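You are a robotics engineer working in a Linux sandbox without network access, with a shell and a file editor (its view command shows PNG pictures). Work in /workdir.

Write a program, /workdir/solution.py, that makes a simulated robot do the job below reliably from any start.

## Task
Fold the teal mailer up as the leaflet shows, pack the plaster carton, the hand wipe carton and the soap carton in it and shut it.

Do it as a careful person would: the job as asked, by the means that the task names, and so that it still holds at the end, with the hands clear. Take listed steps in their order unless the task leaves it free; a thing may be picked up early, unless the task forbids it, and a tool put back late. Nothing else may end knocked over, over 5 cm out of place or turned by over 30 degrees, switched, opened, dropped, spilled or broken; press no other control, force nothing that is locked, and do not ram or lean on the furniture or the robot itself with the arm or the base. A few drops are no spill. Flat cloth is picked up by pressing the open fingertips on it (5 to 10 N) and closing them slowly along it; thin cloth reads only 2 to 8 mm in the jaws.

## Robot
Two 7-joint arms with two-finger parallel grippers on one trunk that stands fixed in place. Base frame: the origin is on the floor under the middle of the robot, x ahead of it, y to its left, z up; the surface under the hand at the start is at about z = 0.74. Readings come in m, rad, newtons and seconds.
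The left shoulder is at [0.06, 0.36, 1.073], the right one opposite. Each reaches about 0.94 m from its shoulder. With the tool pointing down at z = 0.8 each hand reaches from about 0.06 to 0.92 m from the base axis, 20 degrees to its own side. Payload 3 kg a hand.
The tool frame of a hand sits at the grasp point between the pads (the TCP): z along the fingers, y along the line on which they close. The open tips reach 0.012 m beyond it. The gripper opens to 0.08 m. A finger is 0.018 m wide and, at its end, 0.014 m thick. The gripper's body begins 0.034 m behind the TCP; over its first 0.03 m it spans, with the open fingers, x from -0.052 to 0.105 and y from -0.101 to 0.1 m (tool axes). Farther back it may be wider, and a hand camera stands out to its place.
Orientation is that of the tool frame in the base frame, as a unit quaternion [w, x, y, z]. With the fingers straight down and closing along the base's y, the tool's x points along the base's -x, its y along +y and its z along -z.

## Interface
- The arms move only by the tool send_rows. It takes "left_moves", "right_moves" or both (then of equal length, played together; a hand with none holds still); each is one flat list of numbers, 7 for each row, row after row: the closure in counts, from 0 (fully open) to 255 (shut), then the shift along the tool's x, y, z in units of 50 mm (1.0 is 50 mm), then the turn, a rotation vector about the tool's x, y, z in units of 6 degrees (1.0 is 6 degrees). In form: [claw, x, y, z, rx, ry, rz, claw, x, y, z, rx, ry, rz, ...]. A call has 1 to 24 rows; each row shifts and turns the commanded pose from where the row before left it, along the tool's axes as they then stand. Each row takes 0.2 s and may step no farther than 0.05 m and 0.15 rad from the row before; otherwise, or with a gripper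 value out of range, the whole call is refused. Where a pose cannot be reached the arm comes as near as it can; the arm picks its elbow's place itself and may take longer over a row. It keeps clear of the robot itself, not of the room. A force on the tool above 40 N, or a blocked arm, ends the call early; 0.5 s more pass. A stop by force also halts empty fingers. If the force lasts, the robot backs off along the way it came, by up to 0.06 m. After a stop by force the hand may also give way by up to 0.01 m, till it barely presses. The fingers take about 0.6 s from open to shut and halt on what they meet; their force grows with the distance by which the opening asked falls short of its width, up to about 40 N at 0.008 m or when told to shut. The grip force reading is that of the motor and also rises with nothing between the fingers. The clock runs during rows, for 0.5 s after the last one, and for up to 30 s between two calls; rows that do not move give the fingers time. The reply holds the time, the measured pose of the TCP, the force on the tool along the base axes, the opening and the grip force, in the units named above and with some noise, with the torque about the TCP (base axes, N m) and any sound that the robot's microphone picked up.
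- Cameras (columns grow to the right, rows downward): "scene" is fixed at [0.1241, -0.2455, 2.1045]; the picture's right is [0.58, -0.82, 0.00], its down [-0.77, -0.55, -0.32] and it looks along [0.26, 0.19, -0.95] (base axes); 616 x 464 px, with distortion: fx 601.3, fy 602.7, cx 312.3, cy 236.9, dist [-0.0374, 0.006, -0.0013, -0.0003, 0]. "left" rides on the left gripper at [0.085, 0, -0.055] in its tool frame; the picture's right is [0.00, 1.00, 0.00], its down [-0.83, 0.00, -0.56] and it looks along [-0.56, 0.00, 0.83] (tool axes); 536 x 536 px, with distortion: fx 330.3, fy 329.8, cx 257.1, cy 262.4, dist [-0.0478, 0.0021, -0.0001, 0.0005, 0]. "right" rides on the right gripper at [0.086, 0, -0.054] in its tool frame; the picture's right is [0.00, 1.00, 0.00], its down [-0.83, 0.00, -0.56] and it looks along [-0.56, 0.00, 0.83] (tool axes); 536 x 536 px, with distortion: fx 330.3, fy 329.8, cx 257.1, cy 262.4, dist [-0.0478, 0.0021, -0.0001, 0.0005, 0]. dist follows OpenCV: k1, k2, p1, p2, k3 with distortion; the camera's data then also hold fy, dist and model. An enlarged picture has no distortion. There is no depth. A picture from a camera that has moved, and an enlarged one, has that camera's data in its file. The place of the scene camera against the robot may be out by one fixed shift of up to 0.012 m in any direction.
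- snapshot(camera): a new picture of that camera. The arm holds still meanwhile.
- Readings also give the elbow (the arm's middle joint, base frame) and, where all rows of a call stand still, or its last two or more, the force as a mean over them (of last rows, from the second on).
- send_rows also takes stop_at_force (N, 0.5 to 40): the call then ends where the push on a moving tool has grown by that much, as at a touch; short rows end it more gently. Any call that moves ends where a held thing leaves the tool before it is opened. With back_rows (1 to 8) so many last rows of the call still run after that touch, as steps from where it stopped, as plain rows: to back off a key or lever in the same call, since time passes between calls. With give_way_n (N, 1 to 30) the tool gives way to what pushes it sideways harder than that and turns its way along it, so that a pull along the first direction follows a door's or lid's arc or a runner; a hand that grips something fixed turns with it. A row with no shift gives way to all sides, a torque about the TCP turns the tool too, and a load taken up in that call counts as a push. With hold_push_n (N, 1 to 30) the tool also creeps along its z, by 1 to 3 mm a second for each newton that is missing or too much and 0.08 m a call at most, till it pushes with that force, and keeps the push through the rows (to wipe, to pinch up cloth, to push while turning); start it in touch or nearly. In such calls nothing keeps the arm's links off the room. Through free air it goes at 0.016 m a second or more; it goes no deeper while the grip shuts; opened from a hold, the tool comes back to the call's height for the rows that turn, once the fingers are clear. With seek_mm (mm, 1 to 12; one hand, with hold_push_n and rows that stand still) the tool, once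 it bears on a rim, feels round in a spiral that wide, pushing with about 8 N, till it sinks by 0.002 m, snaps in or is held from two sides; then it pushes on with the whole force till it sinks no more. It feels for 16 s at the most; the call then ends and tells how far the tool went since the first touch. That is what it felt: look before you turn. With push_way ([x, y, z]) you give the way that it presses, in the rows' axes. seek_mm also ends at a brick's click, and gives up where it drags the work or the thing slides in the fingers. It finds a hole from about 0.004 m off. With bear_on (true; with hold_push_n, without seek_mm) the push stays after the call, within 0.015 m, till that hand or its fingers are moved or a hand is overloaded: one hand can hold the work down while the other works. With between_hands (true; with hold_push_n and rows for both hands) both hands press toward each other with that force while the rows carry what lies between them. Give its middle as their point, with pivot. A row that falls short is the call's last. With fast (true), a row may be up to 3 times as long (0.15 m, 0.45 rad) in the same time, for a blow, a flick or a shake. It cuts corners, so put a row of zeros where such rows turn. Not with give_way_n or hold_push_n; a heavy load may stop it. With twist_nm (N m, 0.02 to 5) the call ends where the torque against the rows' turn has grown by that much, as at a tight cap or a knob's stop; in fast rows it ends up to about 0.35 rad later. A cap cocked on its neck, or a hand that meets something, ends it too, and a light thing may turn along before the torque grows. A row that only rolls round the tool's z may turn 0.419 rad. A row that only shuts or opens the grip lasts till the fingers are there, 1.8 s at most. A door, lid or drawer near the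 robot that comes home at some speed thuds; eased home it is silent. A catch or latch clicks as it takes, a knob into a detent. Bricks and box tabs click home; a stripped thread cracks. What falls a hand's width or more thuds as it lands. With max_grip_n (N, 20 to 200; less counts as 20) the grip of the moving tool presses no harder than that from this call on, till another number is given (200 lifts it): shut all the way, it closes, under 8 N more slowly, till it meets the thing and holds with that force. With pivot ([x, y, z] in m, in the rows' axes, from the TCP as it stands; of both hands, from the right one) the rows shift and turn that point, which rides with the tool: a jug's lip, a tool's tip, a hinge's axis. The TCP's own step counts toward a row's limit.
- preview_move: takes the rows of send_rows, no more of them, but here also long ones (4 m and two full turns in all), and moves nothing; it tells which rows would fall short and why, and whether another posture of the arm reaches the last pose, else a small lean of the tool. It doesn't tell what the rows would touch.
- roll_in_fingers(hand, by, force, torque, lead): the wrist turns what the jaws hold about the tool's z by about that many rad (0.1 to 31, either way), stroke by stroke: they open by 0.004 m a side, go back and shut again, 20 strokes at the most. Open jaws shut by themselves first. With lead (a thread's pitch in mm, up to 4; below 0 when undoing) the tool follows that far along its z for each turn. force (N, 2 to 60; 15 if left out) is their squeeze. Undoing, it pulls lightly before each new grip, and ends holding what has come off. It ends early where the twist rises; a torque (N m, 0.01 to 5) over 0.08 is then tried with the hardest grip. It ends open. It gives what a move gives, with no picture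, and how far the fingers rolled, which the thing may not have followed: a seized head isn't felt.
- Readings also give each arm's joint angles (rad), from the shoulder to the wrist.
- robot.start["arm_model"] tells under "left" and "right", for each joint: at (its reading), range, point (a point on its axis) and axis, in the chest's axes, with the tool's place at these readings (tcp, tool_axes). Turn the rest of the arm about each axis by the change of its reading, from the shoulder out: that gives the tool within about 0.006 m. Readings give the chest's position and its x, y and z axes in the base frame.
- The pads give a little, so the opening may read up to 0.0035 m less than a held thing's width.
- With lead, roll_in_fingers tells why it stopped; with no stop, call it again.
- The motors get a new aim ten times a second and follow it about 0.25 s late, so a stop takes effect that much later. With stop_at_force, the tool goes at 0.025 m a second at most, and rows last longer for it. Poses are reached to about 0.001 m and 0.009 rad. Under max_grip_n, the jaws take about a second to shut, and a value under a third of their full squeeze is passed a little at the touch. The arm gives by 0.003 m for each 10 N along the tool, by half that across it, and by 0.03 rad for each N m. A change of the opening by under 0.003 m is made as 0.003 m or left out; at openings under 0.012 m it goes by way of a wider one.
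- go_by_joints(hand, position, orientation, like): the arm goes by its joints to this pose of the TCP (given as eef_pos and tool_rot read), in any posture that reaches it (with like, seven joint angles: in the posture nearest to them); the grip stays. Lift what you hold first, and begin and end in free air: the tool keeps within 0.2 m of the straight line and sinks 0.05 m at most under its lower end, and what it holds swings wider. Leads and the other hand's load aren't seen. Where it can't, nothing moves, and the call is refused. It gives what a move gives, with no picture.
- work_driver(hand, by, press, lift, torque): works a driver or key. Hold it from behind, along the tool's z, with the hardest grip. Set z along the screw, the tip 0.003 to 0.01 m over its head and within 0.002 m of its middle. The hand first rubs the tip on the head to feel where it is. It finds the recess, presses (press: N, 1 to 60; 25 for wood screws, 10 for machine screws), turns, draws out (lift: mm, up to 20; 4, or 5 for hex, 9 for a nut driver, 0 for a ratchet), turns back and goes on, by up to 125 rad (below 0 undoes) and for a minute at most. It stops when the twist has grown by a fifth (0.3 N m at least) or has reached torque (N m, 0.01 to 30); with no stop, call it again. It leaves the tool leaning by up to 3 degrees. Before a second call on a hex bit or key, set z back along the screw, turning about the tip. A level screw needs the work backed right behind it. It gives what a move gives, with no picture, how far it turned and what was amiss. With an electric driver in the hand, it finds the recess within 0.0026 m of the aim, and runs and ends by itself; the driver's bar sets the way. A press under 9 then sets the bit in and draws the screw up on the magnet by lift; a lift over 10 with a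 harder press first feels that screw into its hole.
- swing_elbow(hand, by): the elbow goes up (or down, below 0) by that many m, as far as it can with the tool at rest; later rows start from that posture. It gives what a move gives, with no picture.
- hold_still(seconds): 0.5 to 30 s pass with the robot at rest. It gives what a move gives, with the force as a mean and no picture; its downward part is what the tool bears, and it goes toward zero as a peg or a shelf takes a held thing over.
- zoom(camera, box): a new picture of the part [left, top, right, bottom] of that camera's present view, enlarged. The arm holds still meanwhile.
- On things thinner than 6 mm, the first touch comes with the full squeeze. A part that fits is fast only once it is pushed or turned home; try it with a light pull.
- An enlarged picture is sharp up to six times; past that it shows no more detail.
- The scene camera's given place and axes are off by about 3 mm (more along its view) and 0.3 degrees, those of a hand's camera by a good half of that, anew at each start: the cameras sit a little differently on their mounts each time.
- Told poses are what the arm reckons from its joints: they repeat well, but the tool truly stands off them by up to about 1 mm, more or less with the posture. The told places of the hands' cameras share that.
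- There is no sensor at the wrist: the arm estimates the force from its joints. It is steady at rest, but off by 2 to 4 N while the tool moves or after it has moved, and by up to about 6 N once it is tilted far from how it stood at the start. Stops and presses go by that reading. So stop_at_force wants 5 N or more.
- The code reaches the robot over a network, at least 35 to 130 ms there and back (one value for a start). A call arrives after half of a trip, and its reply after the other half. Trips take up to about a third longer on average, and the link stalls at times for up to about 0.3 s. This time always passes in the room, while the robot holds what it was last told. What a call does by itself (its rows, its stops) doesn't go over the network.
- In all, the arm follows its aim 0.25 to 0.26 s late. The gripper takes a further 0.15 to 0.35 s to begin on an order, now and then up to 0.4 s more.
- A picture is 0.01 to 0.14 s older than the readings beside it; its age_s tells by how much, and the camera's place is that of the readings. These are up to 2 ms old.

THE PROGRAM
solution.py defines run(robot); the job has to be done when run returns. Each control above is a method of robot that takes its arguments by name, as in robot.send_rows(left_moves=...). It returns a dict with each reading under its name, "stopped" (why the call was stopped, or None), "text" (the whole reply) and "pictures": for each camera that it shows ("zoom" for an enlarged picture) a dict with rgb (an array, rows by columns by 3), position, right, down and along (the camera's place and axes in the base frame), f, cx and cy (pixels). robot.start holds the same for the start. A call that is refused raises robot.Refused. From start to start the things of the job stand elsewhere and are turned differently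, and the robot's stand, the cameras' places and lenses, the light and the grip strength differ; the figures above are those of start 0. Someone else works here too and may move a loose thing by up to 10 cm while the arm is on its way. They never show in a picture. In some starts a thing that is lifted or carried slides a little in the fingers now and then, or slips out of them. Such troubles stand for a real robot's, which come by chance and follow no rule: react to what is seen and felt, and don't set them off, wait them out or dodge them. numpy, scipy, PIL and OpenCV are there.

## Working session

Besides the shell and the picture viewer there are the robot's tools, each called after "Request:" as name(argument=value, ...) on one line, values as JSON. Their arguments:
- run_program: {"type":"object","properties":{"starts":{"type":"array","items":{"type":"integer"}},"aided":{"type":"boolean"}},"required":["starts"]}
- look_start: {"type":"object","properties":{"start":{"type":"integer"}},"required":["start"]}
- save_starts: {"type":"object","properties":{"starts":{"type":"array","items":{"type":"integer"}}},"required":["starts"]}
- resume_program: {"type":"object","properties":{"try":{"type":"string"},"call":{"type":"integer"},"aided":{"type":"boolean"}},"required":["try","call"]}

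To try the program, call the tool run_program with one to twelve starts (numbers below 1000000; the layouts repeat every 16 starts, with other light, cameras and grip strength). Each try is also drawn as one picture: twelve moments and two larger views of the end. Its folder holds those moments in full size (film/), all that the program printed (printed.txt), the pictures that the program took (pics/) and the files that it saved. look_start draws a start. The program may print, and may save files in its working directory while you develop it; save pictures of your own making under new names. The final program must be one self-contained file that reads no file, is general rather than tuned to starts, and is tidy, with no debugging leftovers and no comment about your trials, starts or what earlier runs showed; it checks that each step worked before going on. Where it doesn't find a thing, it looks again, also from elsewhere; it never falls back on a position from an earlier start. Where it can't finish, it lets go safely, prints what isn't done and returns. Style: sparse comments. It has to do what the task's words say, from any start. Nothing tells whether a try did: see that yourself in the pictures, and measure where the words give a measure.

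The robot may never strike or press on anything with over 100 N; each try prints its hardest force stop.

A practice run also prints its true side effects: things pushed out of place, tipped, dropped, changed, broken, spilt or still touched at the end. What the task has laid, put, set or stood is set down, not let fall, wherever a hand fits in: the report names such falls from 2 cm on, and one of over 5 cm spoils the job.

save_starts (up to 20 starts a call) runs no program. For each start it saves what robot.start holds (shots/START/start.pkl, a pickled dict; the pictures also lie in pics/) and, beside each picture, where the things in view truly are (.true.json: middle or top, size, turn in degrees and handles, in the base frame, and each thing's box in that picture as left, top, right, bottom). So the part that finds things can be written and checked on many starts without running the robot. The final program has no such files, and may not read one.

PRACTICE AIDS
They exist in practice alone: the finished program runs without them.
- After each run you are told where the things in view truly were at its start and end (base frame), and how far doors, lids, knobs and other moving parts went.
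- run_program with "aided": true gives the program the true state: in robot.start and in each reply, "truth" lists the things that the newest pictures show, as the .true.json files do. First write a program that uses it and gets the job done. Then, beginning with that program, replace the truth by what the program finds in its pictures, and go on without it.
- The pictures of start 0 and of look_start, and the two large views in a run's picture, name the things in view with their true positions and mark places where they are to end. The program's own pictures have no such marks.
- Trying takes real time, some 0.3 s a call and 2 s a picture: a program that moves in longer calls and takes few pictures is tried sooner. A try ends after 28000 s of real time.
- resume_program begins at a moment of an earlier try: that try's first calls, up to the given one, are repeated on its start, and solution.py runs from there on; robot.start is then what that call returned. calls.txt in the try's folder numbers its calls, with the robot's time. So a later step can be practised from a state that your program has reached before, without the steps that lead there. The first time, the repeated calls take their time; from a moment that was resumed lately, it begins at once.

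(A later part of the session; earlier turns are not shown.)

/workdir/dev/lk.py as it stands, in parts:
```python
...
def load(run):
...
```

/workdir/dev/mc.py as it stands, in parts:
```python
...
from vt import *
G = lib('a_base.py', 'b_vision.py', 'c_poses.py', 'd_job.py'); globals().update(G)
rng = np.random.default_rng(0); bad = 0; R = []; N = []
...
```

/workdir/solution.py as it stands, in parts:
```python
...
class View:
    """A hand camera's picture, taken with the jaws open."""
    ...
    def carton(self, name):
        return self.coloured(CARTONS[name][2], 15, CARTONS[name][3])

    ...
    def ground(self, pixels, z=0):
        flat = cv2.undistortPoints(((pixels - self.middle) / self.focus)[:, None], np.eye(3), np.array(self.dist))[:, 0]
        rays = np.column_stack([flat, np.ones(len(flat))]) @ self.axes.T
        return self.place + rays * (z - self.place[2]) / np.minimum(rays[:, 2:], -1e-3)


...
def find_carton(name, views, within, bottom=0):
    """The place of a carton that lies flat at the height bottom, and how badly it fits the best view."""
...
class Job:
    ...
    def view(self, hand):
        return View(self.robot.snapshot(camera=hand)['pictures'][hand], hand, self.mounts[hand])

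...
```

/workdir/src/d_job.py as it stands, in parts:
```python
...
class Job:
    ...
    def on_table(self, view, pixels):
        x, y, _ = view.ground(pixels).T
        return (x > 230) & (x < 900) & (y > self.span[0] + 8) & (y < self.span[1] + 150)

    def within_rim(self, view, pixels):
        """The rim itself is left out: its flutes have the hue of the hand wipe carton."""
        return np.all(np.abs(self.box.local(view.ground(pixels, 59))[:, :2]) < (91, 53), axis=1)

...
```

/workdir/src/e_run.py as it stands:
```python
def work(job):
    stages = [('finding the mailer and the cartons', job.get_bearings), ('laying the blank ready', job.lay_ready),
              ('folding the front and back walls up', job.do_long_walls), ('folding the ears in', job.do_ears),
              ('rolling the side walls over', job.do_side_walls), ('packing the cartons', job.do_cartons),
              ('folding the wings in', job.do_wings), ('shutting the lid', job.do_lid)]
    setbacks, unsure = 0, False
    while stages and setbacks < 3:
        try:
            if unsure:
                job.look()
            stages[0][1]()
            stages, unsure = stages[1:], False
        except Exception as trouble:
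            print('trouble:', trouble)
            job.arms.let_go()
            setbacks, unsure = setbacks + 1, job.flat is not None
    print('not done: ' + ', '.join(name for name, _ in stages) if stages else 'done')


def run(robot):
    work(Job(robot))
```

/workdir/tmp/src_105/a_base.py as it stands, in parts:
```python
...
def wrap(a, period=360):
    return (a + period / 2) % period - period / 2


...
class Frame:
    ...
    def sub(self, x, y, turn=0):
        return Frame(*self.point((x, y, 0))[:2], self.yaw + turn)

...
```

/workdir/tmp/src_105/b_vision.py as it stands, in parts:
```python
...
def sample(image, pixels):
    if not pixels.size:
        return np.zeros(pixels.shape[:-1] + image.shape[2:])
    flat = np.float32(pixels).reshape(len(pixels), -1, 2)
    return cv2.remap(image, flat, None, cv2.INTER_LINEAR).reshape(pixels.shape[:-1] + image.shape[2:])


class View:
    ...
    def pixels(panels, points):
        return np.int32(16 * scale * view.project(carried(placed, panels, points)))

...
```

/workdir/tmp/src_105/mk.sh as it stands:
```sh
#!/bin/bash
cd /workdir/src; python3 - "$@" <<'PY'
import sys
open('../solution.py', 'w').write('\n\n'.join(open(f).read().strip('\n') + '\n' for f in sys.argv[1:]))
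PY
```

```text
truly, parts that move: teal mailer left back ear turns from 90 (shut) to 0 (open) degrees: 0 at the start, 0 to 147.1 on the way, 89.5 at the end; teal mailer left lid wing turns from 90 (shut) to 0 (open) degrees: 0 at the start, 0 to 154 on the way, 90.8 at the end; teal mailer left outer wall turns from 90 (shut) to 0 (open) degrees: -0 at the start, -0 to 90.3 on the way, 89.5 at the end; teal mailer left wall top turns from 90 (shut) to 0 (open) degrees: 0 at the start, -0.1 to 99.2 on the way, 89.3 at the end; teal mailer back wall turns from 90 (shut) to 0 (open) degrees: -0 at the start, -0.3 to 131.1 on the way, 91.2 at the end; teal mailer left inner wall turns from 90 (shut) to 0 (open) degrees: 0 at the start, 0 to 98.9 on the way, 90 at the end; teal mailer lid turns from 90 (shut) to 0 (open) degrees: -0 at the start, -44.5 to 89.5 on the way, 89.5 at the end; teal mailer right inner wall turns from 90 (shut) to 0 (open) degrees: 0 at the start, 0 to 112.1 on the way, 91.5 at the end
done

start 9012: the program ran to its end; ended at 773 s after 391 calls; force stops 0; side effects: none; picture: runs/106_start9012/film.png
truly, at the start (base frame, m): teal mailer middle [0.492, -0.251, 0.741], turned -71.0 degrees; plaster carton middle [0.437, -0.51, 0.748], turned -141.0 degrees; teal mailer inside top [0.496, -0.25, 0.743], turned -71.0 degrees; hand wipe carton middle [0.335, -0.358, 0.748], turned 128.0 degrees; soap carton middle [0.343, 0.065, 0.748], turned 94.0 degrees; teal mailer right front ear middle [0.45, -0.396, 0.741], turned to -0.0 degrees (shut 90.0, open 0.0); teal mailer right inner wall middle [0.555, -0.435, 0.741], turned to 0.0 degrees (shut 90.0, open 0.0); teal mailer right wall top middle [0.545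, -0.405, 0.741], turned to 0.0 degrees (shut 90.0, open 0.0); teal mailer right outer wall middle [0.535, -0.374, 0.741], turned to -0.0 degrees (shut 90.0, open 0.0); teal mailer left inner wall middle [0.429, -0.068, 0.741], turned to 0.0 degrees (shut 90.0, open 0.0); teal mailer left wall top middle [0.44, -0.098, 0.741], turned to 0.0 degrees (shut 90.0, open 0.0); teal mailer left back ear middle [0.534, -0.106, 0.741], turned to 0.0 degrees (shut 90.0, open 0.0); teal mailer left outer wall middle [0.45, -0.128, 0.741], turned to -0.0 degrees (shut 90.0, open 0.0); teal mailer left lid wing middle [0.622, -0.089, 0.741], turned to 0.0 degrees (shut 90.0, open 0.0); teal mailer left front ear middle [0.37, -0.163, 0.741], turned to -0.0 degrees (shut 90.0, open 0.0); teal mailer right back ear middle [0.614, -0.34, 0.741], turned to 0.0 degrees (shut 90.0, open 0.0)
truly, at the end (base frame, m): teal mailer middle [0.513, -0.026, 0.741], turned -19.0 degrees; teal mailer left wall top middle [0.421, 0.005, 0.8], turned to 89.6 degrees (shut 90.0, open 0.0); teal mailer lid middle [0.513, -0.026, 0.798], turned to 90.4 degrees (shut 90.0, open 0.0); teal mailer front wall middle [0.494, -0.082, 0.77], turned to 89.2 degrees (shut 90.0, open 0.0); teal mailer tuck flap middle [0.495, -0.08, 0.771], turned to 89.1 degrees (shut 90.0, open 0.0); teal mailer back wall middle [0.532, 0.029, 0.771], turned to 91.1 degrees (shut 90.0, open 0.0); teal mailer right wall top middle [0.606, -0.058, 0.8], turned to 86.7 degrees (shut 90.0, open 0.0); teal mailer left back ear middle [0.431, 0.036, 0.769], turned to 89.5 degrees (shut 90.0, open 0.0); teal mailer left lid wing middle [0.429, 0.002, 0.777], turned to 92.7 degrees (shut 90.0, open 0.0); teal mailer left inner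 wall middle [0.424, 0.004, 0.771], turned to 89.7 degrees (shut 90.0, open 0.0); teal mailer left outer wall middle [0.417, 0.006, 0.771], turned to 89.5 degrees (shut 90.0, open 0.0); teal mailer right lid wing middle [0.597, -0.055, 0.777], turned to 91.8 degrees (shut 90.0, open 0.0); teal mailer right inner wall middle [0.602, -0.056, 0.771], turned to 92.6 degrees (shut 90.0, open 0.0); teal mailer right outer wall middle [0.609, -0.059, 0.771], turned to 89.5 degrees (shut 90.0, open 0.0); folded staff t-shirt middle [0.488, 0.438, 0.769], turned -89.0 degrees; folded staff t-shirt middle [0.496, 0.441, 0.749], turned -91.0 degrees
truly, parts that move: teal mailer right front ear turns from 90 (shut) to 0 (open) degrees: -0 at the start, -27.9 to 150.4 on the way, 89.5 at the end; teal mailer right inner wall turns from 90 (shut) to 0 (open) degrees: 0 at the start, 0 to 111.3 on the way, 92.6 at the end; teal mailer right wall top turns from 90 (shut) to 0 (open) degrees: 0 at the start, -0.5 to 90.6 on the way, 86.7 at the end; teal mailer right outer wall turns from 90 (shut) to 0 (open) degrees: -0 at the start, -0 to 90.4 on the way, 89.5 at the end; teal mailer left inner wall turns from 90 (shut) to 0 (open) degrees: 0 at the start, 0 to 108.2 on the way, 89.7 at the end; teal mailer left wall top turns from 90 (shut) to 0 (open) degrees: 0 at the start, -0.1 to 99.2 on the way, 89.6 at the end; teal mailer left back ear turns from 90 (shut) to 0 (open) degrees: 0 at the start, 0 to 149 on the way, 89.5 at the end; teal mailer left outer wall turns from 90 (shut) to 0 (open) degrees: -0 at the start, -0 to 90.4 on the way, 89.5 at the end
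done
```

```bash
cd /workdir; cp solution.py tmp/solution_106_final.py; rm -rf tmp/src_106; cp -r src tmp/src_106; ls runs/106_start9003; ls runs/106_start9003/pics | grep png | tr '\n' ' ' | cut -c1-1500; python3 - <<'E'
import glob, cv2, numpy as np, json
ims=[]
for d in sorted(glob.glob('runs/106_*')):
    fs=sorted(glob.glob(d+'/pics/*_left.png')); f=fs[-6]; im=cv2.imread(f)
    im=cv2.resize(im[60:420,90:450],(250,250)); cv2.putText(im,d[-4:],(5,20),0,0.7,(0,0,255),2); ims.append(im)
cv2.imwrite('tmp/m.png',np.vstack([np.hstack(ims[:6]),np.hstack(ims[6:])]))
E
```

```text
calls.txt
film
film.png
pics
printed.txt
solution.py
000_left.png 000_right.png 000_scene.png 005_left.png 006_right.png 009_left.png 010_right.png 012_left.png 013_right.png 016_right.png 018_right.png 029_right.png 033_right.png 035_right.png 038_right.png 040_right.png 043_right.png 049_left.png 050_right.png 053_right.png 055_right.png 057_right.png 060_right.png 062_right.png 069_left.png 070_right.png 072_right.png 075_right.png 077_right.png 080_right.png 082_right.png 089_left.png 090_right.png 092_left.png 093_right.png 108_left.png 109_right.png 130_left.png 131_right.png 151_left.png 152_right.png 166_left.png 167_right.png 182_left.png 183_right.png 196_left.png 197_right.png 209_left.png 210_right.png 229_left.png 230_right.png 251_left.png 252_right.png 267_left.png 268_right.png 291_left.png 292_right.png 307_left.png 308_right.png 328_left.png 329_right.png 332_right.png 334_right.png 340_right.png 347_left.png 348_right.png 350_right.png 352_right.png 359_right.png 366_left.png 367_right.png 369_right.png 377_right.png 380_left.png 382_left.png 388_left.png 395_left.png 396_right.png 415_left.png 416_right.png 435_left.png 436_right.png 448_left.png 449_right.png 456_left.png 457_right.png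 473_left.png 474_right.png 
```

View /workdir/tmp/m.png

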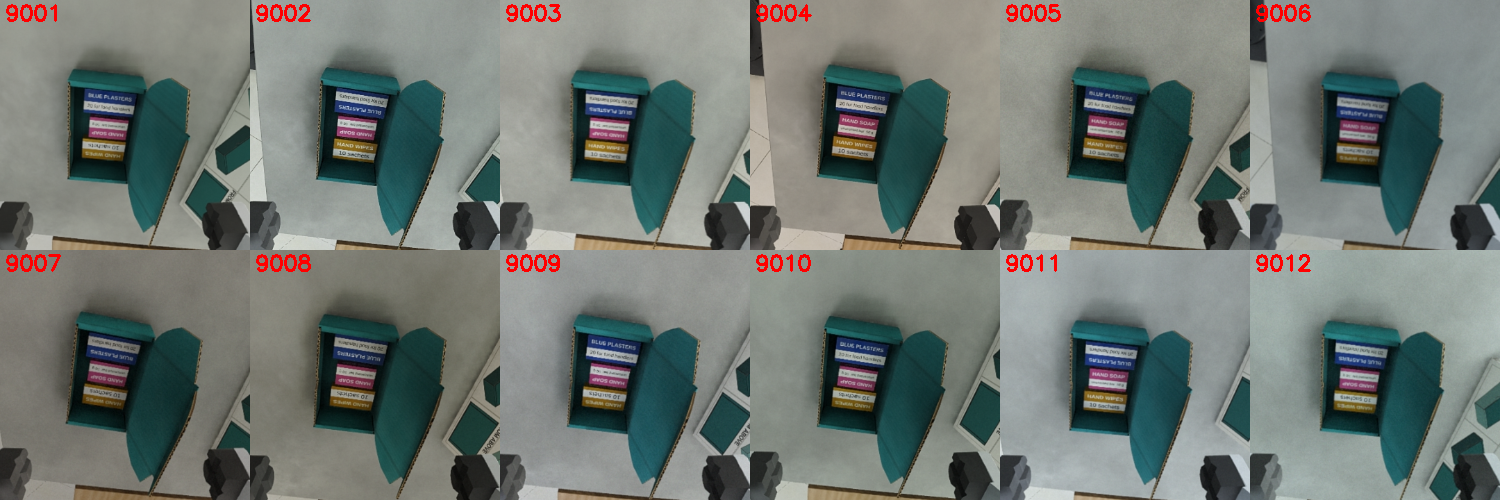

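```bash
cd /workdir; cat runs/106_start9003/pics/035_right.json | tr -d ' \n' | cut -c1-500; echo; python3 - <<'E'
import sys,json,cv2,numpy as np; sys.path.insert(0,'/workdir')
import solution as S
ims=[]
for n in (33,35,38,43,53,62):
    f='runs/106_start9003/pics/%03d_right'%n; p=json.load(open(f+'.json')); p['rgb']=cv2.imread(f+'.png')[...,::-1].copy()
    v=S.View(p,'right',np.zeros(6)); pl,miss=S.find_carton('hand wipe carton',[v],lambda view,px: view.ground(px)[:,0]>230)
    print(n,(v.place).round(),pl and (pl.origin.round(),round(pl.yaw)),round(miss,1))
    im=p['rgb'][...,::-1].copy(); m=v.carton('hand wipe carton')>0; ov=im.copy(); ov[m]=(255,0,255); ims.append(np.vstack([cv2.resize(im,(250,250)),cv2.resize(ov,(250,250))]))
cv2.imwrite('tmp/m.png',np.hstack(ims))
E
```

```text
{"position":[0.485,-0.2333,0.8805],"right":[-0.269,0.9631,-0.001],"down":[0.7982,0.2235,0.5594],"along":[0.539,0.1496,-0.8289],"f":330.3,"cx":257.1,"cy":262.4,"fy":329.8,"dist":[-0.0478,0.0021,-0.0001,0.0005,0],"model":"radial","age_s":0.025}

33 [ 485. -234.  185.] (array([ 567., -211.,    0.]), 15) 0.6
35 [ 485. -233.  140.] (array([ 546., -197.,    0.]), 104) 5.7
38 [ 564. -281.  140.] (array([ 567., -198.,    0.]), 123) 6.6
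43 [ 486. -234.  140.] (array([ 546., -197.,    0.]), 104) 5.7
53 [ 485. -233.  186.] (array([ 567., -210.,    0.]), 16) 0.6
62 [ 485. -234.  140.] (array([ 546., -197.,    0.]), 104) 5.7
```

View /workdir/tmp/m.png

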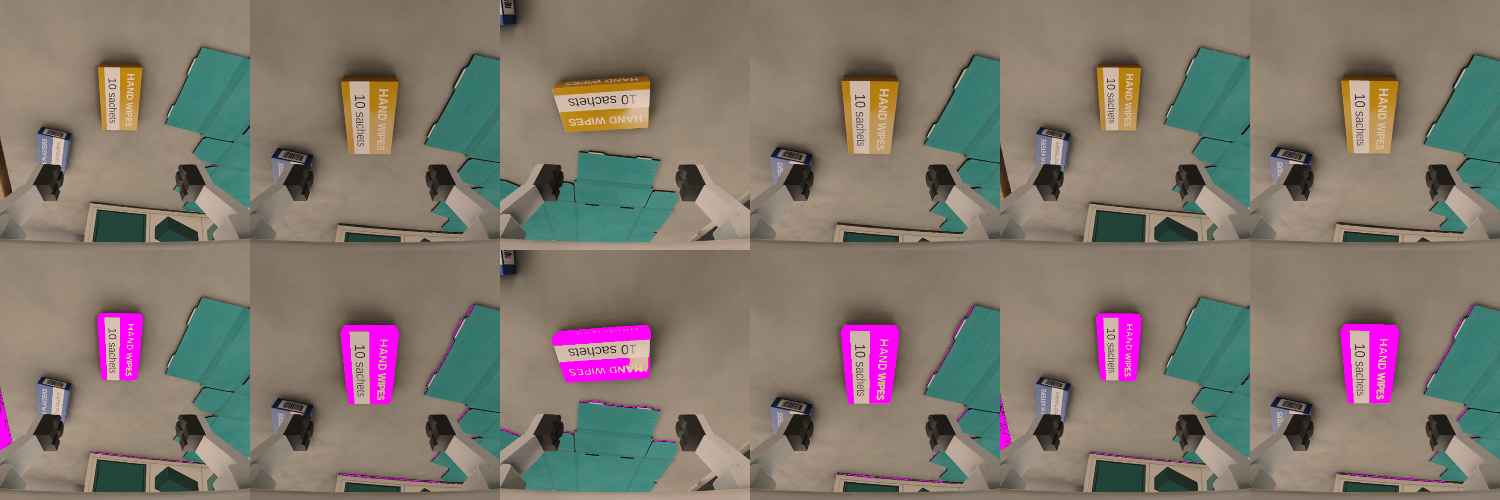

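```bash
cd /workdir; python3 - <<'E'
import sys; sys.path.insert(0,'dev')
from ed import *
sub('d_job.py', """        x, y, _ = view.ground(pixels).T
        return (x > 230) & (x < 900) & (y > self.span[0] + 8) & (y < self.span[1] + 150)

    def within_rim(self, view, pixels):
        \"\"\"The rim itself is left out: its flutes have the hue of the hand wipe carton.\"\"\"
""", """        \"\"\"The mailer's cut edges are left out: their flutes have the hue of the hand wipe carton.\"\"\"
        x, y, _ = view.ground(pixels).T
        fringe = cv2.dilate(view.blot, np.ones((3, 3)), iterations=int(900 / view.place[2]))
        clear = sample(fringe, pixels[:30000]) == 0
        return clear & (x > 230) & (x < 900) & (y > self.span[0] + 8) & (y < self.span[1] + 150)

    def within_rim(self, view, pixels):
""")
sub('d_job.py', """        clear = sample(fringe, pixels[:30000]) == 0
        return clear & (x""", """        column, row = pixels.round().astype(int).T
        return (fringe[row, column] == 0) & (x""")
E
src/mk.sh a_base.py b_vision.py c_poses.py d_job.py e_run.py; cat > dev/cmp.py <<'E'
import sys, json, cv2, glob, importlib.util, numpy as np
from multiprocessing import Pool
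def load(p):
    s = importlib.util.spec_from_file_location('m', p); m = importlib.util.module_from_spec(s); s.loader.exec_module(m); return m
O, N = load('/workdir/tmp/solution_106_final.py'), load('/workdir/solution.py')
E = [-580,-530,-530,-530,-580,-430,-480,-480,-530,-360,-430,-360,-380,-480,-480,-480]
def one(d):
    n = int(d.split('start')[1]) % 16; out = []; cnt = 0
    for f in sorted(glob.glob(d + '/pics/*.png')):
        k = int(f.split('/')[-1][:3])
        if k == 0: continue
        p = json.load(open(f[:-4] + '.json'))
        if not (p['position'][2] < 0.94 or k < 14): continue
        p['rgb'] = cv2.imread(f)[..., ::-1].copy(); v = N.View(p, 'right', np.zeros(6))
        for name in N.CARTONS:
            r = []
            for M in (O, N):
                j = M.Job.__new__(M.Job); j.span = E[n], E[n] + 800; r.append(M.find_carton(name, [v], j.on_table))
            (a, ma), (b, mb) = r
            if min(ma, mb) > 3: continue
            cnt += 1
            if a is None or b is None or np.linalg.norm(a.origin - b.origin) > 2 or abs(N.wrap(a.yaw - b.yaw, 180)) > 3:
                out.append('%s %s z%d %s old %s %.1f new %s %.1f' % (d[-4:], f.split('/')[-1][:5], v.place[2], name[0], a and [int(x) for x in (*a.origin[:2], a.yaw % 180)], ma, b and [int(x) for x in (*b.origin[:2], b.yaw % 180)], mb))
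    return cnt, out
R = Pool(6).map(one, sorted(glob.glob('/workdir/runs/10[56]_*')))
print(sum(r[0] for r in R), sum(len(r[1]) for r in R)); L = [l for r in R for l in r[1]]; open('/workdir/tmp/cmp.txt', 'w').write('\n'.join(L))
worse = [l for l in L if float(l.split()[-1]) > float(l.split(' new')[0].split()[-1]) + 0.2]; print('worse', len(worse)); print('\n'.join(worse[:25])); print('\n'.join([l for l in L if l not in worse][:14]))
E
python3 dev/cmp.py
```

```text
570 37
worse 28
8000 339_r z185 p old [536, -66, 1] 0.6 new [538, -65, 3] 2.2
8000 346_r z184 p old [535, -56, 1] 0.7 new [537, -55, 3] 2.4
8002 341_r z185 p old [535, -32, 0] 0.4 new [537, -32, 3] 2.4
8002 344_l z184 h old [547, -161, 73] 2.4 new [552, -162, 86] 2.9
8004 362_r z185 p old [551, -67, 4] 1.0 new [554, -66, 6] 2.8
8004 369_r z185 p old [551, -53, 3] 0.9 new [553, -52, 6] 2.8
8006 382_r z186 p old [535, -35, 179] 0.6 new [537, -34, 1] 2.2
8006 389_r z185 p old [536, -24, 179] 0.7 new [538, -23, 1] 1.9
8008 343_r z186 p old [542, -63, 1] 0.9 new [545, -62, 4] 2.7
8008 350_r z185 p old [542, -50, 1] 0.9 new [544, -49, 3] 2.5
8012 350_r z183 p old [548, 50, 179] 0.2 new [550, 51, 2] 2.1
8013 371_r z186 p old [545, -39, 2] 0.6 new [547, -38, 5] 2.7
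8013 378_r z185 p old [544, -29, 2] 0.5 new [546, -28, 5] 2.5
8015 348_r z185 p old [540, -35, 1] 1.3 new [542, -35, 4] 3.4
8015 355_r z185 p old [540, -26, 1] 1.3 new [542, -25, 5] 3.0
9001 375_r z184 p old [551, 28, 2] 0.2 new [552, 29, 5] 2.0
9003 369_r z185 p old [539, 40, 3] 0.9 new [541, 41, 5] 2.8
9003 377_r z185 p old [538, 50, 3] 0.9 new [541, 51, 6] 2.6
9005 386_r z184 p old [545, -35, 0] 0.7 new [547, -34, 3] 2.9
9005 393_r z184 p old [544, -22, 0] 0.6 new [547, -21, 3] 2.6
9006 355_r z186 p old [533, -39, 2] 0.6 new [535, -38, 5] 2.3
9006 362_r z186 p old [533, -29, 1] 0.6 new [535, -28, 4] 2.0
9007 342_r z185 p old [540, -37, 177] 0.7 new [542, -36, 0] 2.5
9007 350_r z184 p old [541, -26, 177] 0.7 new [543, -25, 0] 2.4
9011 359_r z186 p old [542, -67, 1] 0.6 new [545, -66, 4] 2.4
9003 035_r z140 h old [545, -196, 103] 5.7 new [567, -210, 15] 0.6
9003 038_r z140 h old [566, -197, 123] 6.6 new [565, -209, 15] 0.5
9003 043_r z140 h old [546, -197, 103] 5.7 new [567, -210, 15] 0.7
9003 055_r z140 h old [545, -197, 103] 5.7 new [567, -210, 15] 0.7
9003 057_r z140 h old [565, -198, 116] 6.6 new [565, -209, 15] 0.5
9003 062_r z140 h old [545, -196, 103] 5.7 new [567, -210, 15] 0.7
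9003 075_r z140 h old [545, -197, 103] 5.7 new [567, -210, 15] 0.6
9003 077_r z140 h old [564, -197, 109] 6.7 new [565, -209, 15] 0.5
9003 082_r z140 h old [545, -196, 103] 5.7 new [567, -210, 15] 0.7
```

```bash
cd /workdir; awk 'length>120' solution.py | wc -l; wc -l solution.py; diff tmp/solution_106_final.py solution.py; python3 -c "import ast;ast.parse(open('solution.py').read())"; grep -n "open(\|np.save\|imwrite\|truth" solution.py
```

```text
0
1509 solution.py
927a928
>         """The mailer's cut edges are left out: their flutes have the hue of the hand wipe carton."""
929c930,932
<         return (x > 230) & (x < 900) & (y > self.span[0] + 8) & (y < self.span[1] + 150)
---
>         fringe = cv2.dilate(view.blot, np.ones((3, 3)), iterations=int(900 / view.place[2]))
>         column, row = pixels.round().astype(int).T
>         return (fringe[row, column] == 0) & (x > 230) & (x < 900) & (y > self.span[0] + 8) & (y < self.span[1] + 150)
932d934
<         """The rim itself is left out: its flutes have the hue of the hand wipe carton."""
```

Request:
run_program(starts=[10000,10001,10003,10005,10006,10007,10008,10011,10012,10013,10014,10015], aided=false)

```text
start 10000: the program ran to its end; ended at 868 s after 415 calls; force stops 1, the hardest at 40 N; side effects: none; picture: runs/107_start10000/film.png
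truly, at the start (base frame, m): teal mailer middle [0.519, -0.082, 0.741], turned 75.0 degrees; plaster carton middle [0.383, -0.421, 0.748], turned 111.0 degrees; teal mailer inside top [0.515, -0.081, 0.743], turned 75.0 degrees; hand wipe carton middle [0.496, -0.496, 0.748], turned 161.0 degrees; soap carton middle [0.415, 0.149, 0.748], turned 72.0 degrees; teal mailer right outer wall middle [0.554, 0.043, 0.741], turned to -0.0 degrees (shut 90.0, open 0.0); teal mailer right wall top middle [0.562, 0.075, 0.741], turned to 0.0 degrees (shut 90.0, open 0.0); teal mailer right front ear middle [0.636, 0.014, 0.741], turned to -0.0 degrees (shut 90.0, open 0.0); teal mailer right inner wall middle [0.571, 0.105, 0.741], turned to 0.0 degrees (shut 90.0, open 0.0); teal mailer right back ear middle [0.469, 0.06, 0.741], turned to 0.0 degrees (shut 90.0, open 0.0); teal mailer front wall middle [0.604, -0.105, 0.741], turned to 0.0 degrees (shut 90.0, open 0.0); teal mailer back wall middle [0.434, -0.058, 0.741], turned to -0.0 degrees (shut 90.0, open 0.0); teal mailer right lid wing middle [0.379, 0.072, 0.741], turned to 0.0 degrees (shut 90.0, open 0.0); teal mailer lid middle [0.351, -0.035, 0.741], turned to -0.0 degrees (shut 90.0, open 0.0); teal mailer left inner wall middle [0.467, -0.269, 0.741], turned to 0.0 degrees (shut 90.0, open 0.0); teal mailer left outer wall middle [0.484, -0.207, 0.741], turned to -0.0 degrees (shut 90.0, open 0.0)
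truly, at the end (base frame, m): teal mailer middle [0.51, -0.034, 0.741], turned -20.0 degrees; teal mailer left wall top middle [0.418, -0.001, 0.8], turned to 88.9 degrees (shut 90.0, open 0.0); teal mailer lid middle [0.51, -0.034, 0.798], turned to 90.6 degrees (shut 90.0, open 0.0); teal mailer front wall middle [0.49, -0.09, 0.77], turned to 89.2 degrees (shut 90.0, open 0.0); teal mailer tuck flap middle [0.491, -0.087, 0.77], turned to 89.0 degrees (shut 90.0, open 0.0); teal mailer right wall top middle [0.602, -0.067, 0.8], turned to 88.5 degrees (shut 90.0, open 0.0); teal mailer back wall middle [0.529, 0.021, 0.771], turned to 91.2 degrees (shut 90.0, open 0.0); teal mailer left back ear middle [0.428, 0.029, 0.769], turned to 89.5 degrees (shut 90.0, open 0.0); teal mailer left lid wing middle [0.426, -0.004, 0.776], turned to 92.0 degrees (shut 90.0, open 0.0); teal mailer left inner wall middle [0.421, -0.003, 0.771], turned to 90.4 degrees (shut 90.0, open 0.0); teal mailer left outer wall middle [0.414, 0.0, 0.771], turned to 89.5 degrees (shut 90.0, open 0.0); teal mailer right lid wing middle [0.593, -0.064, 0.776], turned to 92.6 degrees (shut 90.0, open 0.0); teal mailer right inner wall middle [0.598, -0.065, 0.771], turned to 90.8 degrees (shut 90.0, open 0.0); teal mailer right outer wall middle [0.605, -0.068, 0.771], turned to 89.5 degrees (shut 90.0, open 0.0); folded staff t-shirt middle [0.538, 0.438, 0.769], turned -89.0 degrees; folded staff t-shirt middle [0.546, 0.441, 0.749], turned -91.0 degrees
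truly, parts that move: teal mailer right outer wall turns from 90 (shut) to 0 (open) degrees: -0 at the start, -0 to 90.4 on the way, 89.5 at the end; teal mailer right wall top turns from 90 (shut) to 0 (open) degrees: 0 at the start, 0 to 93.9 on the way, 88.5 at the end; teal mailer right front ear turns from 90 (shut) to 0 (open) degrees: -0 at the start, -27.9 to 146.3 on the way, 89.5 at the end; teal mailer right inner wall turns from 90 (shut) to 0 (open) degrees: 0 at the start, 0 to 110.9 on the way, 90.8 at the end; teal mailer right back ear turns from 90 (shut) to 0 (open) degrees: 0 at the start, 0 to 148.1 on the way, 89.5 at the end; teal mailer front wall turns from 90 (shut) to 0 (open) degrees: 0 at the start, 0 to 146.9 on the way, 89.2 at the end; teal mailer back wall turns from 90 (shut) to 0 (open) degrees: -0 at the start, -0.2 to 132.1 on the way, 91.2 at the end; teal mailer right lid wing turns from 90 (shut) to 0 (open) degrees: 0 at the start, 0 to 156.7 on the way, 92.6 at the end
done

start 10001: the program ran to its end; ended at 877 s after 422 calls; force stops 0; side effects: none; picture: runs/107_start10001/film.png
truly, at the start (base frame, m): teal mailer middle [0.543, -0.048, 0.741], turned 116.0 degrees; plaster carton middle [0.426, -0.449, 0.748], turned -25.0 degrees; teal mailer inside top [0.539, -0.05, 0.743], turned 116.0 degrees; hand wipe carton middle [0.558, -0.341, 0.748], turned 172.0 degrees; soap carton middle [0.393, 0.213, 0.748], turned -142.0 degrees; teal mailer right outer wall middle [0.487, 0.069, 0.741], turned to -0.0 degrees (shut 90.0, open 0.0); teal mailer right wall top middle [0.473, 0.098, 0.741], turned to 0.0 degrees (shut 90.0, open 0.0); teal mailer right inner wall middle [0.459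, 0.127, 0.741], turned to 0.0 degrees (shut 90.0, open 0.0); teal mailer right back ear middle [0.411, 0.026, 0.741], turned to 0.0 degrees (shut 90.0, open 0.0); teal mailer right front ear middle [0.568, 0.101, 0.741], turned to -0.0 degrees (shut 90.0, open 0.0); teal mailer back wall middle [0.464, -0.086, 0.741], turned to -0.0 degrees (shut 90.0, open 0.0); teal mailer front wall middle [0.622, -0.01, 0.741], turned to 0.0 degrees (shut 90.0, open 0.0); teal mailer right lid wing middle [0.337, -0.024, 0.741], turned to 0.0 degrees (shut 90.0, open 0.0); teal mailer left lid wing middle [0.433, -0.224, 0.741], turned to 0.0 degrees (shut 90.0, open 0.0); teal mailer lid middle [0.386, -0.124, 0.741], turned to -0.0 degrees (shut 90.0, open 0.0); teal mailer left back ear middle [0.519, -0.197, 0.741], turned to 0.0 degrees (shut 90.0, open 0.0)
truly, at the end (base frame, m): teal mailer middle [0.51, -0.032, 0.741], turned -19.0 degrees; teal mailer left wall top middle [0.418, 0.0, 0.8], turned to 87.8 degrees (shut 90.0, open 0.0); teal mailer lid middle [0.511, -0.032, 0.798], turned to 90.3 degrees (shut 90.0, open 0.0); teal mailer front wall middle [0.491, -0.088, 0.77], turned to 89.2 degrees (shut 90.0, open 0.0); teal mailer tuck flap middle [0.492, -0.085, 0.771], turned to 89.3 degrees (shut 90.0, open 0.0); teal mailer back wall middle [0.529, 0.023, 0.771], turned to 91.2 degrees (shut 90.0, open 0.0); teal mailer left back ear middle [0.429, 0.03, 0.769], turned to 89.5 degrees (shut 90.0, open 0.0); teal mailer right wall top middle [0.603, -0.064, 0.8], turned to 85.9 degrees (shut 90.0, open 0.0); teal mailer left lid wing middle [0.426, -0.003, 0.777], turned to 91.8 degrees (shut 90.0, open 0.0); teal mailer left inner wall middle [0.422, -0.001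, 0.771], turned to 91.4 degrees (shut 90.0, open 0.0); teal mailer left outer wall middle [0.415, 0.001, 0.771], turned to 89.5 degrees (shut 90.0, open 0.0); teal mailer right lid wing middle [0.594, -0.061, 0.777], turned to 91.7 degrees (shut 90.0, open 0.0); teal mailer right inner wall middle [0.599, -0.062, 0.771], turned to 93.3 degrees (shut 90.0, open 0.0); teal mailer right outer wall middle [0.606, -0.065, 0.771], turned to 89.5 degrees (shut 90.0, open 0.0); mailer leaflet middle [0.863, -0.039, 0.873], turned -92.0 degrees
truly, parts that move: teal mailer right outer wall turns from 90 (shut) to 0 (open) degrees: -0 at the start, -0 to 90.2 on the way, 89.5 at the end; teal mailer right wall top turns from 90 (shut) to 0 (open) degrees: 0 at the start, -0.1 to 90.3 on the way, 85.9 at the end; teal mailer right inner wall turns from 90 (shut) to 0 (open) degrees: 0 at the start, 0 to 112.1 on the way, 93.3 at the end; teal mailer right back ear turns from 90 (shut) to 0 (open) degrees: 0 at the start, 0 to 146.5 on the way, 89.5 at the end; teal mailer right front ear turns from 90 (shut) to 0 (open) degrees: -0 at the start, -28 to 150.3 on the way, 89.5 at the end; teal mailer back wall turns from 90 (shut) to 0 (open) degrees: -0 at the start, -0.3 to 131.4 on the way, 91.2 at the end; teal mailer front wall turns from 90 (shut) to 0 (open) degrees: 0 at the start, 0 to 147 on the way, 89.2 at the end; teal mailer right lid wing turns from 90 (shut) to 0 (open) degrees: 0 at the start, 0 to 155.4 on the way, 91.7 at the end
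done

start 10003: the program ran to its end; ended at 867 s after 430 calls; force stops 0; side effects: none; picture: runs/107_start10003/film.png
truly, at the start (base frame, m): teal mailer middle [0.466, -0.084, 0.741], turned -95.0 degrees; plaster carton middle [0.374, -0.377, 0.748], turned -62.0 degrees; teal mailer inside top [0.47, -0.084, 0.743], turned -95.0 degrees; hand wipe carton middle [0.607, -0.408, 0.748], turned 44.0 degrees; soap carton middle [0.61, 0.153, 0.748], turned -102.0 degrees; teal mailer left back ear middle [0.564, 0.031, 0.741], turned to 0.0 degrees (shut 90.0, open 0.0); teal mailer left outer wall middle [0.478, 0.046, 0.741], turned to -0.0 degrees (shut 90.0, open 0.0); teal mailer left wall top middle [0.481, 0.078, 0.741], turned to 0.0 degrees (shut 90.0, open 0.0); teal mailer left inner wall middle [0.484, 0.11, 0.741], turned to 0.0 degrees (shut 90.0, open 0.0); teal mailer back wall middle [0.554, -0.092, 0.741], turned to -0.0 degrees (shut 90.0, open 0.0); teal mailer left lid wing middle [0.651, 0.01, 0.741], turned to 0.0 degrees (shut 90.0, open 0.0); teal mailer left front ear middle [0.391, 0.047, 0.741], turned to -0.0 degrees (shut 90.0, open 0.0); teal mailer lid middle [0.64, -0.1, 0.741], turned to -0.0 degrees (shut 90.0, open 0.0); teal mailer front wall middle [0.379, -0.076, 0.741], turned to 0.0 degrees (shut 90.0, open 0.0); teal mailer right inner wall middle [0.448, -0.277, 0.741], turned to 0.0 degrees (shut 90.0, open 0.0); teal mailer right wall top middle [0.451, -0.245, 0.741], turned to 0.0 degrees (shut 90.0, open 0.0)
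truly, at the end (base frame, m): teal mailer middle [0.507, -0.037, 0.741], turned -19.0 degrees; teal mailer left wall top middle [0.415, -0.004, 0.8], turned to 90.3 degrees (shut 90.0, open 0.0); teal mailer lid middle [0.507, -0.036, 0.798], turned to 90.2 degrees (shut 90.0, open 0.0); teal mailer tuck flap middle [0.489, -0.09, 0.771], turned to 89.4 degrees (shut 90.0, open 0.0); teal mailer front wall middle [0.488, -0.093, 0.77], turned to 89.3 degrees (shut 90.0, open 0.0); teal mailer right wall top middle [0.6, -0.069, 0.8], turned to 84.8 degrees (shut 90.0, open 0.0); teal mailer back wall middle [0.527, 0.018, 0.771], turned to 91.1 degrees (shut 90.0, open 0.0); teal mailer left back ear middle [0.426, 0.026, 0.769], turned to 89.5 degrees (shut 90.0, open 0.0); teal mailer left lid wing middle [0.424, -0.008, 0.777], turned to 92.8 degrees (shut 90.0, open 0.0); teal mailer left inner wall middle [0.419, -0.006, 0.771], turned to 89.0 degrees (shut 90.0, open 0.0); teal mailer left outer wall middle [0.412, -0.003, 0.771], turned to 89.5 degrees (shut 90.0, open 0.0); teal mailer right lid wing middle [0.591, -0.066, 0.777], turned to 91.9 degrees (shut 90.0, open 0.0); teal mailer right inner wall middle [0.596, -0.068, 0.772], turned to 94.5 degrees (shut 90.0, open 0.0); teal mailer right outer wall middle [0.603, -0.07, 0.771], turned to 89.5 degrees (shut 90.0, open 0.0); mailer leaflet middle [0.881, 0.02, 0.873], turned -86.0 degrees
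truly, parts that move: teal mailer left back ear turns from 90 (shut) to 0 (open) degrees: 0 at the start, -0.1 to 148.8 on the way, 89.5 at the end; teal mailer left outer wall turns from 90 (shut) to 0 (open) degrees: -0 at the start, -0 to 90.4 on the way, 89.5 at the end; teal mailer left wall top turns from 90 (shut) to 0 (open) degrees: 0 at the start, -0.1 to 99.3 on the way, 90.3 at the end; teal mailer left inner wall turns from 90 (shut) to 0 (open) degrees: 0 at the start, 0 to 109.1 on the way, 89 at the end; teal mailer back wall turns from 90 (shut) to 0 (open) degrees: -0 at the start, -0.3 to 130.6 on the way, 91.1 at the end; teal mailer left lid wing turns from 90 (shut) to 0 (open) degrees: 0 at the start, 0 to 157.1 on the way, 92.8 at the end; teal mailer left front ear turns from 90 (shut) to 0 (open) degrees: -0 at the start, -27.9 to 151.7 on the way, 89.5 at the end; teal mailer lid turns from 90 (shut) to 0 (open) degrees: -0 at the start, -44.5 to 90.2 on the way, 90.2 at the end
done

start 10005: the program ran to its end; ended at 1490 s after 735 calls; force stops 21, the hardest at 40 N; side effects: none; picture: runs/107_start10005/film.png
truly, at the start (base frame, m): teal mailer middle [0.537, 0.024, 0.741], turned -98.0 degrees; plaster carton middle [0.382, -0.226, 0.748], turned -114.0 degrees; teal mailer inside top [0.541, 0.023, 0.743], turned -98.0 degrees; hand wipe carton middle [0.523, -0.311, 0.748], turned -146.0 degrees; soap carton middle [0.386, 0.25, 0.748], turned -46.0 degrees; teal mailer right inner wall middle [0.509, -0.168, 0.741], turned to 0.0 degrees (shut 90.0, open 0.0); teal mailer right wall top middle [0.514, -0.137, 0.741], turned to 0.0 degrees (shut 90.0, open 0.0); teal mailer left back ear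 middle [0.64, 0.134, 0.741], turned to 0.0 degrees (shut 90.0, open 0.0); teal mailer left wall top middle [0.56, 0.185, 0.741], turned to 0.0 degrees (shut 90.0, open 0.0); teal mailer left outer wall middle [0.555, 0.153, 0.741], turned to -0.0 degrees (shut 90.0, open 0.0); teal mailer left inner wall middle [0.564, 0.216, 0.741], turned to 0.0 degrees (shut 90.0, open 0.0); teal mailer right outer wall middle [0.518, -0.105, 0.741], turned to -0.0 degrees (shut 90.0, open 0.0); teal mailer right back ear middle [0.605, -0.111, 0.741], turned to 0.0 degrees (shut 90.0, open 0.0); teal mailer right front ear middle [0.433, -0.086, 0.741], turned to -0.0 degrees (shut 90.0, open 0.0); teal mailer left lid wing middle [0.726, 0.109, 0.741], turned to 0.0 degrees (shut 90.0, open 0.0); teal mailer left front ear middle [0.469, 0.159, 0.741], turned to -0.0 degrees (shut 90.0, open 0.0)
truly, at the end (base frame, m): teal mailer middle [0.553, -0.022, 0.741], turned -85.0 degrees; plaster carton middle [0.61, -0.388, 0.748], turned 180.0 degrees; teal mailer inside top [0.557, -0.022, 0.743], turned -85.0 degrees; hand wipe carton middle [0.71, -0.313, 0.748], turned 180.0 degrees; soap carton middle [0.41, 0.278, 0.748], turned 0.0 degrees; teal mailer tuck flap middle [0.648, -0.014, 0.928], turned to 45.4 degrees (shut 90.0, open 0.0); teal mailer left lid wing middle [0.625, 0.095, 0.853], turned to 0.0 degrees (shut 90.0, open 0.0); teal mailer right lid wing middle [0.644, -0.126, 0.853], turned to 0.2 degrees (shut 90.0, open 0.0); teal mailer lid middle [0.635, -0.015, 0.852], turned to -23.3 degrees (shut 90.0, open 0.0); teal mailer right wall top middle [0.561, -0.12, 0.8], turned to 87.2 degrees (shut 90.0, open 0.0); teal mailer left wall top middle [0.544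, 0.075, 0.799], turned to 91.9 degrees (shut 90.0, open 0.0); teal mailer right outer wall middle [0.561, -0.123, 0.771], turned to 89.5 degrees (shut 90.0, open 0.0); teal mailer right inner wall middle [0.561, -0.116, 0.771], turned to 92.1 degrees (shut 90.0, open 0.0); teal mailer left outer wall middle [0.544, 0.079, 0.771], turned to 89.5 degrees (shut 90.0, open 0.0); teal mailer left inner wall middle [0.545, 0.071, 0.771], turned to 87.4 degrees (shut 90.0, open 0.0); teal mailer right front ear middle [0.529, -0.122, 0.769], turned to 89.5 degrees (shut 90.0, open 0.0)
truly, parts that move: teal mailer right inner wall turns from 90 (shut) to 0 (open) degrees: 0 at the start, 0 to 110.3 on the way, 92.1 at the end; teal mailer right wall top turns from 90 (shut) to 0 (open) degrees: 0 at the start, -0.1 to 97.5 on the way, 87.2 at the end; teal mailer left back ear turns from 90 (shut) to 0 (open) degrees: 0 at the start, 0 to 148.8 on the way, 89.5 at the end; teal mailer left wall top turns from 90 (shut) to 0 (open) degrees: 0 at the start, -0.1 to 99.3 on the way, 91.9 at the end; teal mailer left outer wall turns from 90 (shut) to 0 (open) degrees: -0 at the start, -0 to 90.5 on the way, 89.5 at the end; teal mailer left inner wall turns from 90 (shut) to 0 (open) degrees: 0 at the start, 0 to 100.3 on the way, 87.4 at the end; teal mailer right outer wall turns from 90 (shut) to 0 (open) degrees: -0 at the start, -0 to 90.4 on the way, 89.5 at the end; teal mailer right back ear turns from 90 (shut) to 0 (open) degrees: 0 at the start, 0 to 145.6 on the way, 89.5 at the end
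trouble: locking the left side wall
trouble: locking the left side wall
trouble: locking the left side wall
not done: rolling the side walls over, packing the cartons, folding the wings in, shutting the lid

start 10006: the program ran to its end; ended at 863 s after 437 calls; force stops 0; side effects: none; picture: runs/107_start10006/film.png
truly, at the start (base frame, m): teal mailer middle [0.467, -0.154, 0.741], turned 28.0 degrees; plaster carton middle [0.399, -0.401, 0.748], turned 119.0 degrees; teal mailer inside top [0.465, -0.15, 0.743], turned 28.0 degrees; hand wipe carton middle [0.525, -0.401, 0.748], turned -84.0 degrees; soap carton middle [0.497, 0.302, 0.748], turned -145.0 degrees; teal mailer left front ear middle [0.4, -0.289, 0.741], turned to -0.0 degrees (shut 90.0, open 0.0); teal mailer right back ear middle [0.534, -0.019, 0.741], turned to 0.0 degrees (shut 90.0, open 0.0); teal mailer front wall middle [0.509, -0.231, 0.741], turned to 0.0 degrees (shut 90.0, open 0.0); teal mailer right lid wing middle [0.481, 0.053, 0.741], turned to 0.0 degrees (shut 90.0, open 0.0); teal mailer right inner wall middle [0.638, -0.061, 0.741], turned to 0.0 degrees (shut 90.0, open 0.0); teal mailer right wall top middle [0.61, -0.077, 0.741], turned to 0.0 degrees (shut 90.0, open 0.0); teal mailer right outer wall middle [0.581, -0.092, 0.741], turned to -0.0 degrees (shut 90.0, open 0.0); teal mailer left outer wall middle [0.353, -0.216, 0.741], turned to -0.0 degrees (shut 90.0, open 0.0); teal mailer left wall top middle [0.324, -0.231, 0.741], turned to 0.0 degrees (shut 90.0, open 0.0); teal mailer back wall middle [0.425, -0.076, 0.741], turned to -0.0 degrees (shut 90.0, open 0.0); mailer leaflet middle [0.869, -0.056, 0.873], turned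 -91.0 degrees
truly, at the end (base frame, m): teal mailer middle [0.512, -0.029, 0.741], turned -19.0 degrees; teal mailer left wall top middle [0.42, 0.003, 0.799], turned to 90.5 degrees (shut 90.0, open 0.0); teal mailer lid middle [0.513, -0.029, 0.798], turned to 90.7 degrees (shut 90.0, open 0.0); teal mailer front wall middle [0.493, -0.085, 0.77], turned to 89.2 degrees (shut 90.0, open 0.0); teal mailer tuck flap middle [0.494, -0.082, 0.77], turned to 88.8 degrees (shut 90.0, open 0.0); teal mailer back wall middle [0.532, 0.026, 0.771], turned to 91.0 degrees (shut 90.0, open 0.0); teal mailer right wall top middle [0.605, -0.061, 0.8], turned to 88.1 degrees (shut 90.0, open 0.0); teal mailer left back ear middle [0.431, 0.034, 0.769], turned to 89.5 degrees (shut 90.0, open 0.0); teal mailer left lid wing middle [0.428, 0.0, 0.776], turned to 91.7 degrees (shut 90.0, open 0.0); teal mailer left inner wall middle [0.424, 0.002, 0.771], turned to 88.8 degrees (shut 90.0, open 0.0); teal mailer left outer wall middle [0.417, 0.004, 0.771], turned to 89.5 degrees (shut 90.0, open 0.0); teal mailer right lid wing middle [0.596, -0.058, 0.776], turned to 91.6 degrees (shut 90.0, open 0.0); teal mailer right inner wall middle [0.601, -0.06, 0.771], turned to 91.2 degrees (shut 90.0, open 0.0); teal mailer right outer wall middle [0.608, -0.062, 0.771], turned to 89.5 degrees (shut 90.0, open 0.0); mailer leaflet middle [0.869, -0.056, 0.873], turned -91.0 degrees
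truly, parts that move: teal mailer left front ear turns from 90 (shut) to 0 (open) degrees: -0 at the start, -36.6 to 148.7 on the way, 89.5 at the end; teal mailer right back ear turns from 90 (shut) to 0 (open) degrees: 0 at the start, 0 to 146.9 on the way, 89.5 at the end; teal mailer front wall turns from 90 (shut) to 0 (open) degrees: 0 at the start, 0 to 148.9 on the way, 89.2 at the end; teal mailer right lid wing turns from 90 (shut) to 0 (open) degrees: 0 at the start, 0 to 155.2 on the way, 91.6 at the end; teal mailer right inner wall turns from 90 (shut) to 0 (open) degrees: 0 at the start, 0 to 112 on the way, 91.2 at the end; teal mailer right wall top turns from 90 (shut) to 0 (open) degrees: 0 at the start, -0.1 to 90.5 on the way, 88.1 at the end; teal mailer right outer wall turns from 90 (shut) to 0 (open) degrees: -0 at the start, -0 to 90.5 on the way, 89.5 at the end; teal mailer left outer wall turns from 90 (shut) to 0 (open) degrees: -0 at the start, -0 to 90.4 on the way, 89.5 at the end
setting the soap carton aside: stopped in row 5 (left hand): the held thing left the tool; the commanded pose is now the measured one
done

start 10007: the program ran to its end; ended at 837 s after 404 calls; force stops 0; side effects: none; picture: runs/107_start10007/film.png
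truly, at the start (base frame, m): teal mailer middle [0.449, -0.073, 0.741], turned -60.0 degrees; plaster carton middle [0.388, -0.347, 0.748], turned -44.0 degrees; teal mailer inside top [0.452, -0.071, 0.743], turned -60.0 degrees; hand wipe carton middle [0.628, -0.316, 0.748], turned -43.0 degrees; soap carton middle [0.631, 0.228, 0.748], turned 107.0 degrees; teal mailer left back ear middle [0.462, 0.077, 0.741], turned to 0.0 degrees (shut 90.0, open 0.0); teal mailer left lid wing middle [0.546, 0.111, 0.741], turned to 0.0 degrees (shut 90.0, open 0.0); teal mailer back wall middle [0.525, -0.029, 0.741], turned to -0.0 degrees (shut 90.0, open 0.0); teal mailer left outer wall middle [0.384, 0.04, 0.741], turned to -0.0 degrees (shut 90.0, open 0.0); teal mailer left wall top middle [0.368, 0.068, 0.741], turned to 0.0 degrees (shut 90.0, open 0.0); teal mailer lid middle [0.6, 0.014, 0.741], turned to -0.0 degrees (shut 90.0, open 0.0); teal mailer left inner wall middle [0.352, 0.095, 0.741], turned to 0.0 degrees (shut 90.0, open 0.0); teal mailer right inner wall middle [0.546, -0.241, 0.741], turned to 0.0 degrees (shut 90.0, open 0.0); teal mailer right wall top middle [0.53, -0.214, 0.741], turned to 0.0 degrees (shut 90.0, open 0.0); teal mailer left front ear middle [0.312, -0.009, 0.741], turned to -0.0 degrees (shut 90.0, open 0.0); teal mailer right front ear middle [0.436, -0.223, 0.741], turned to -0.0 degrees (shut 90.0, open 0.0)
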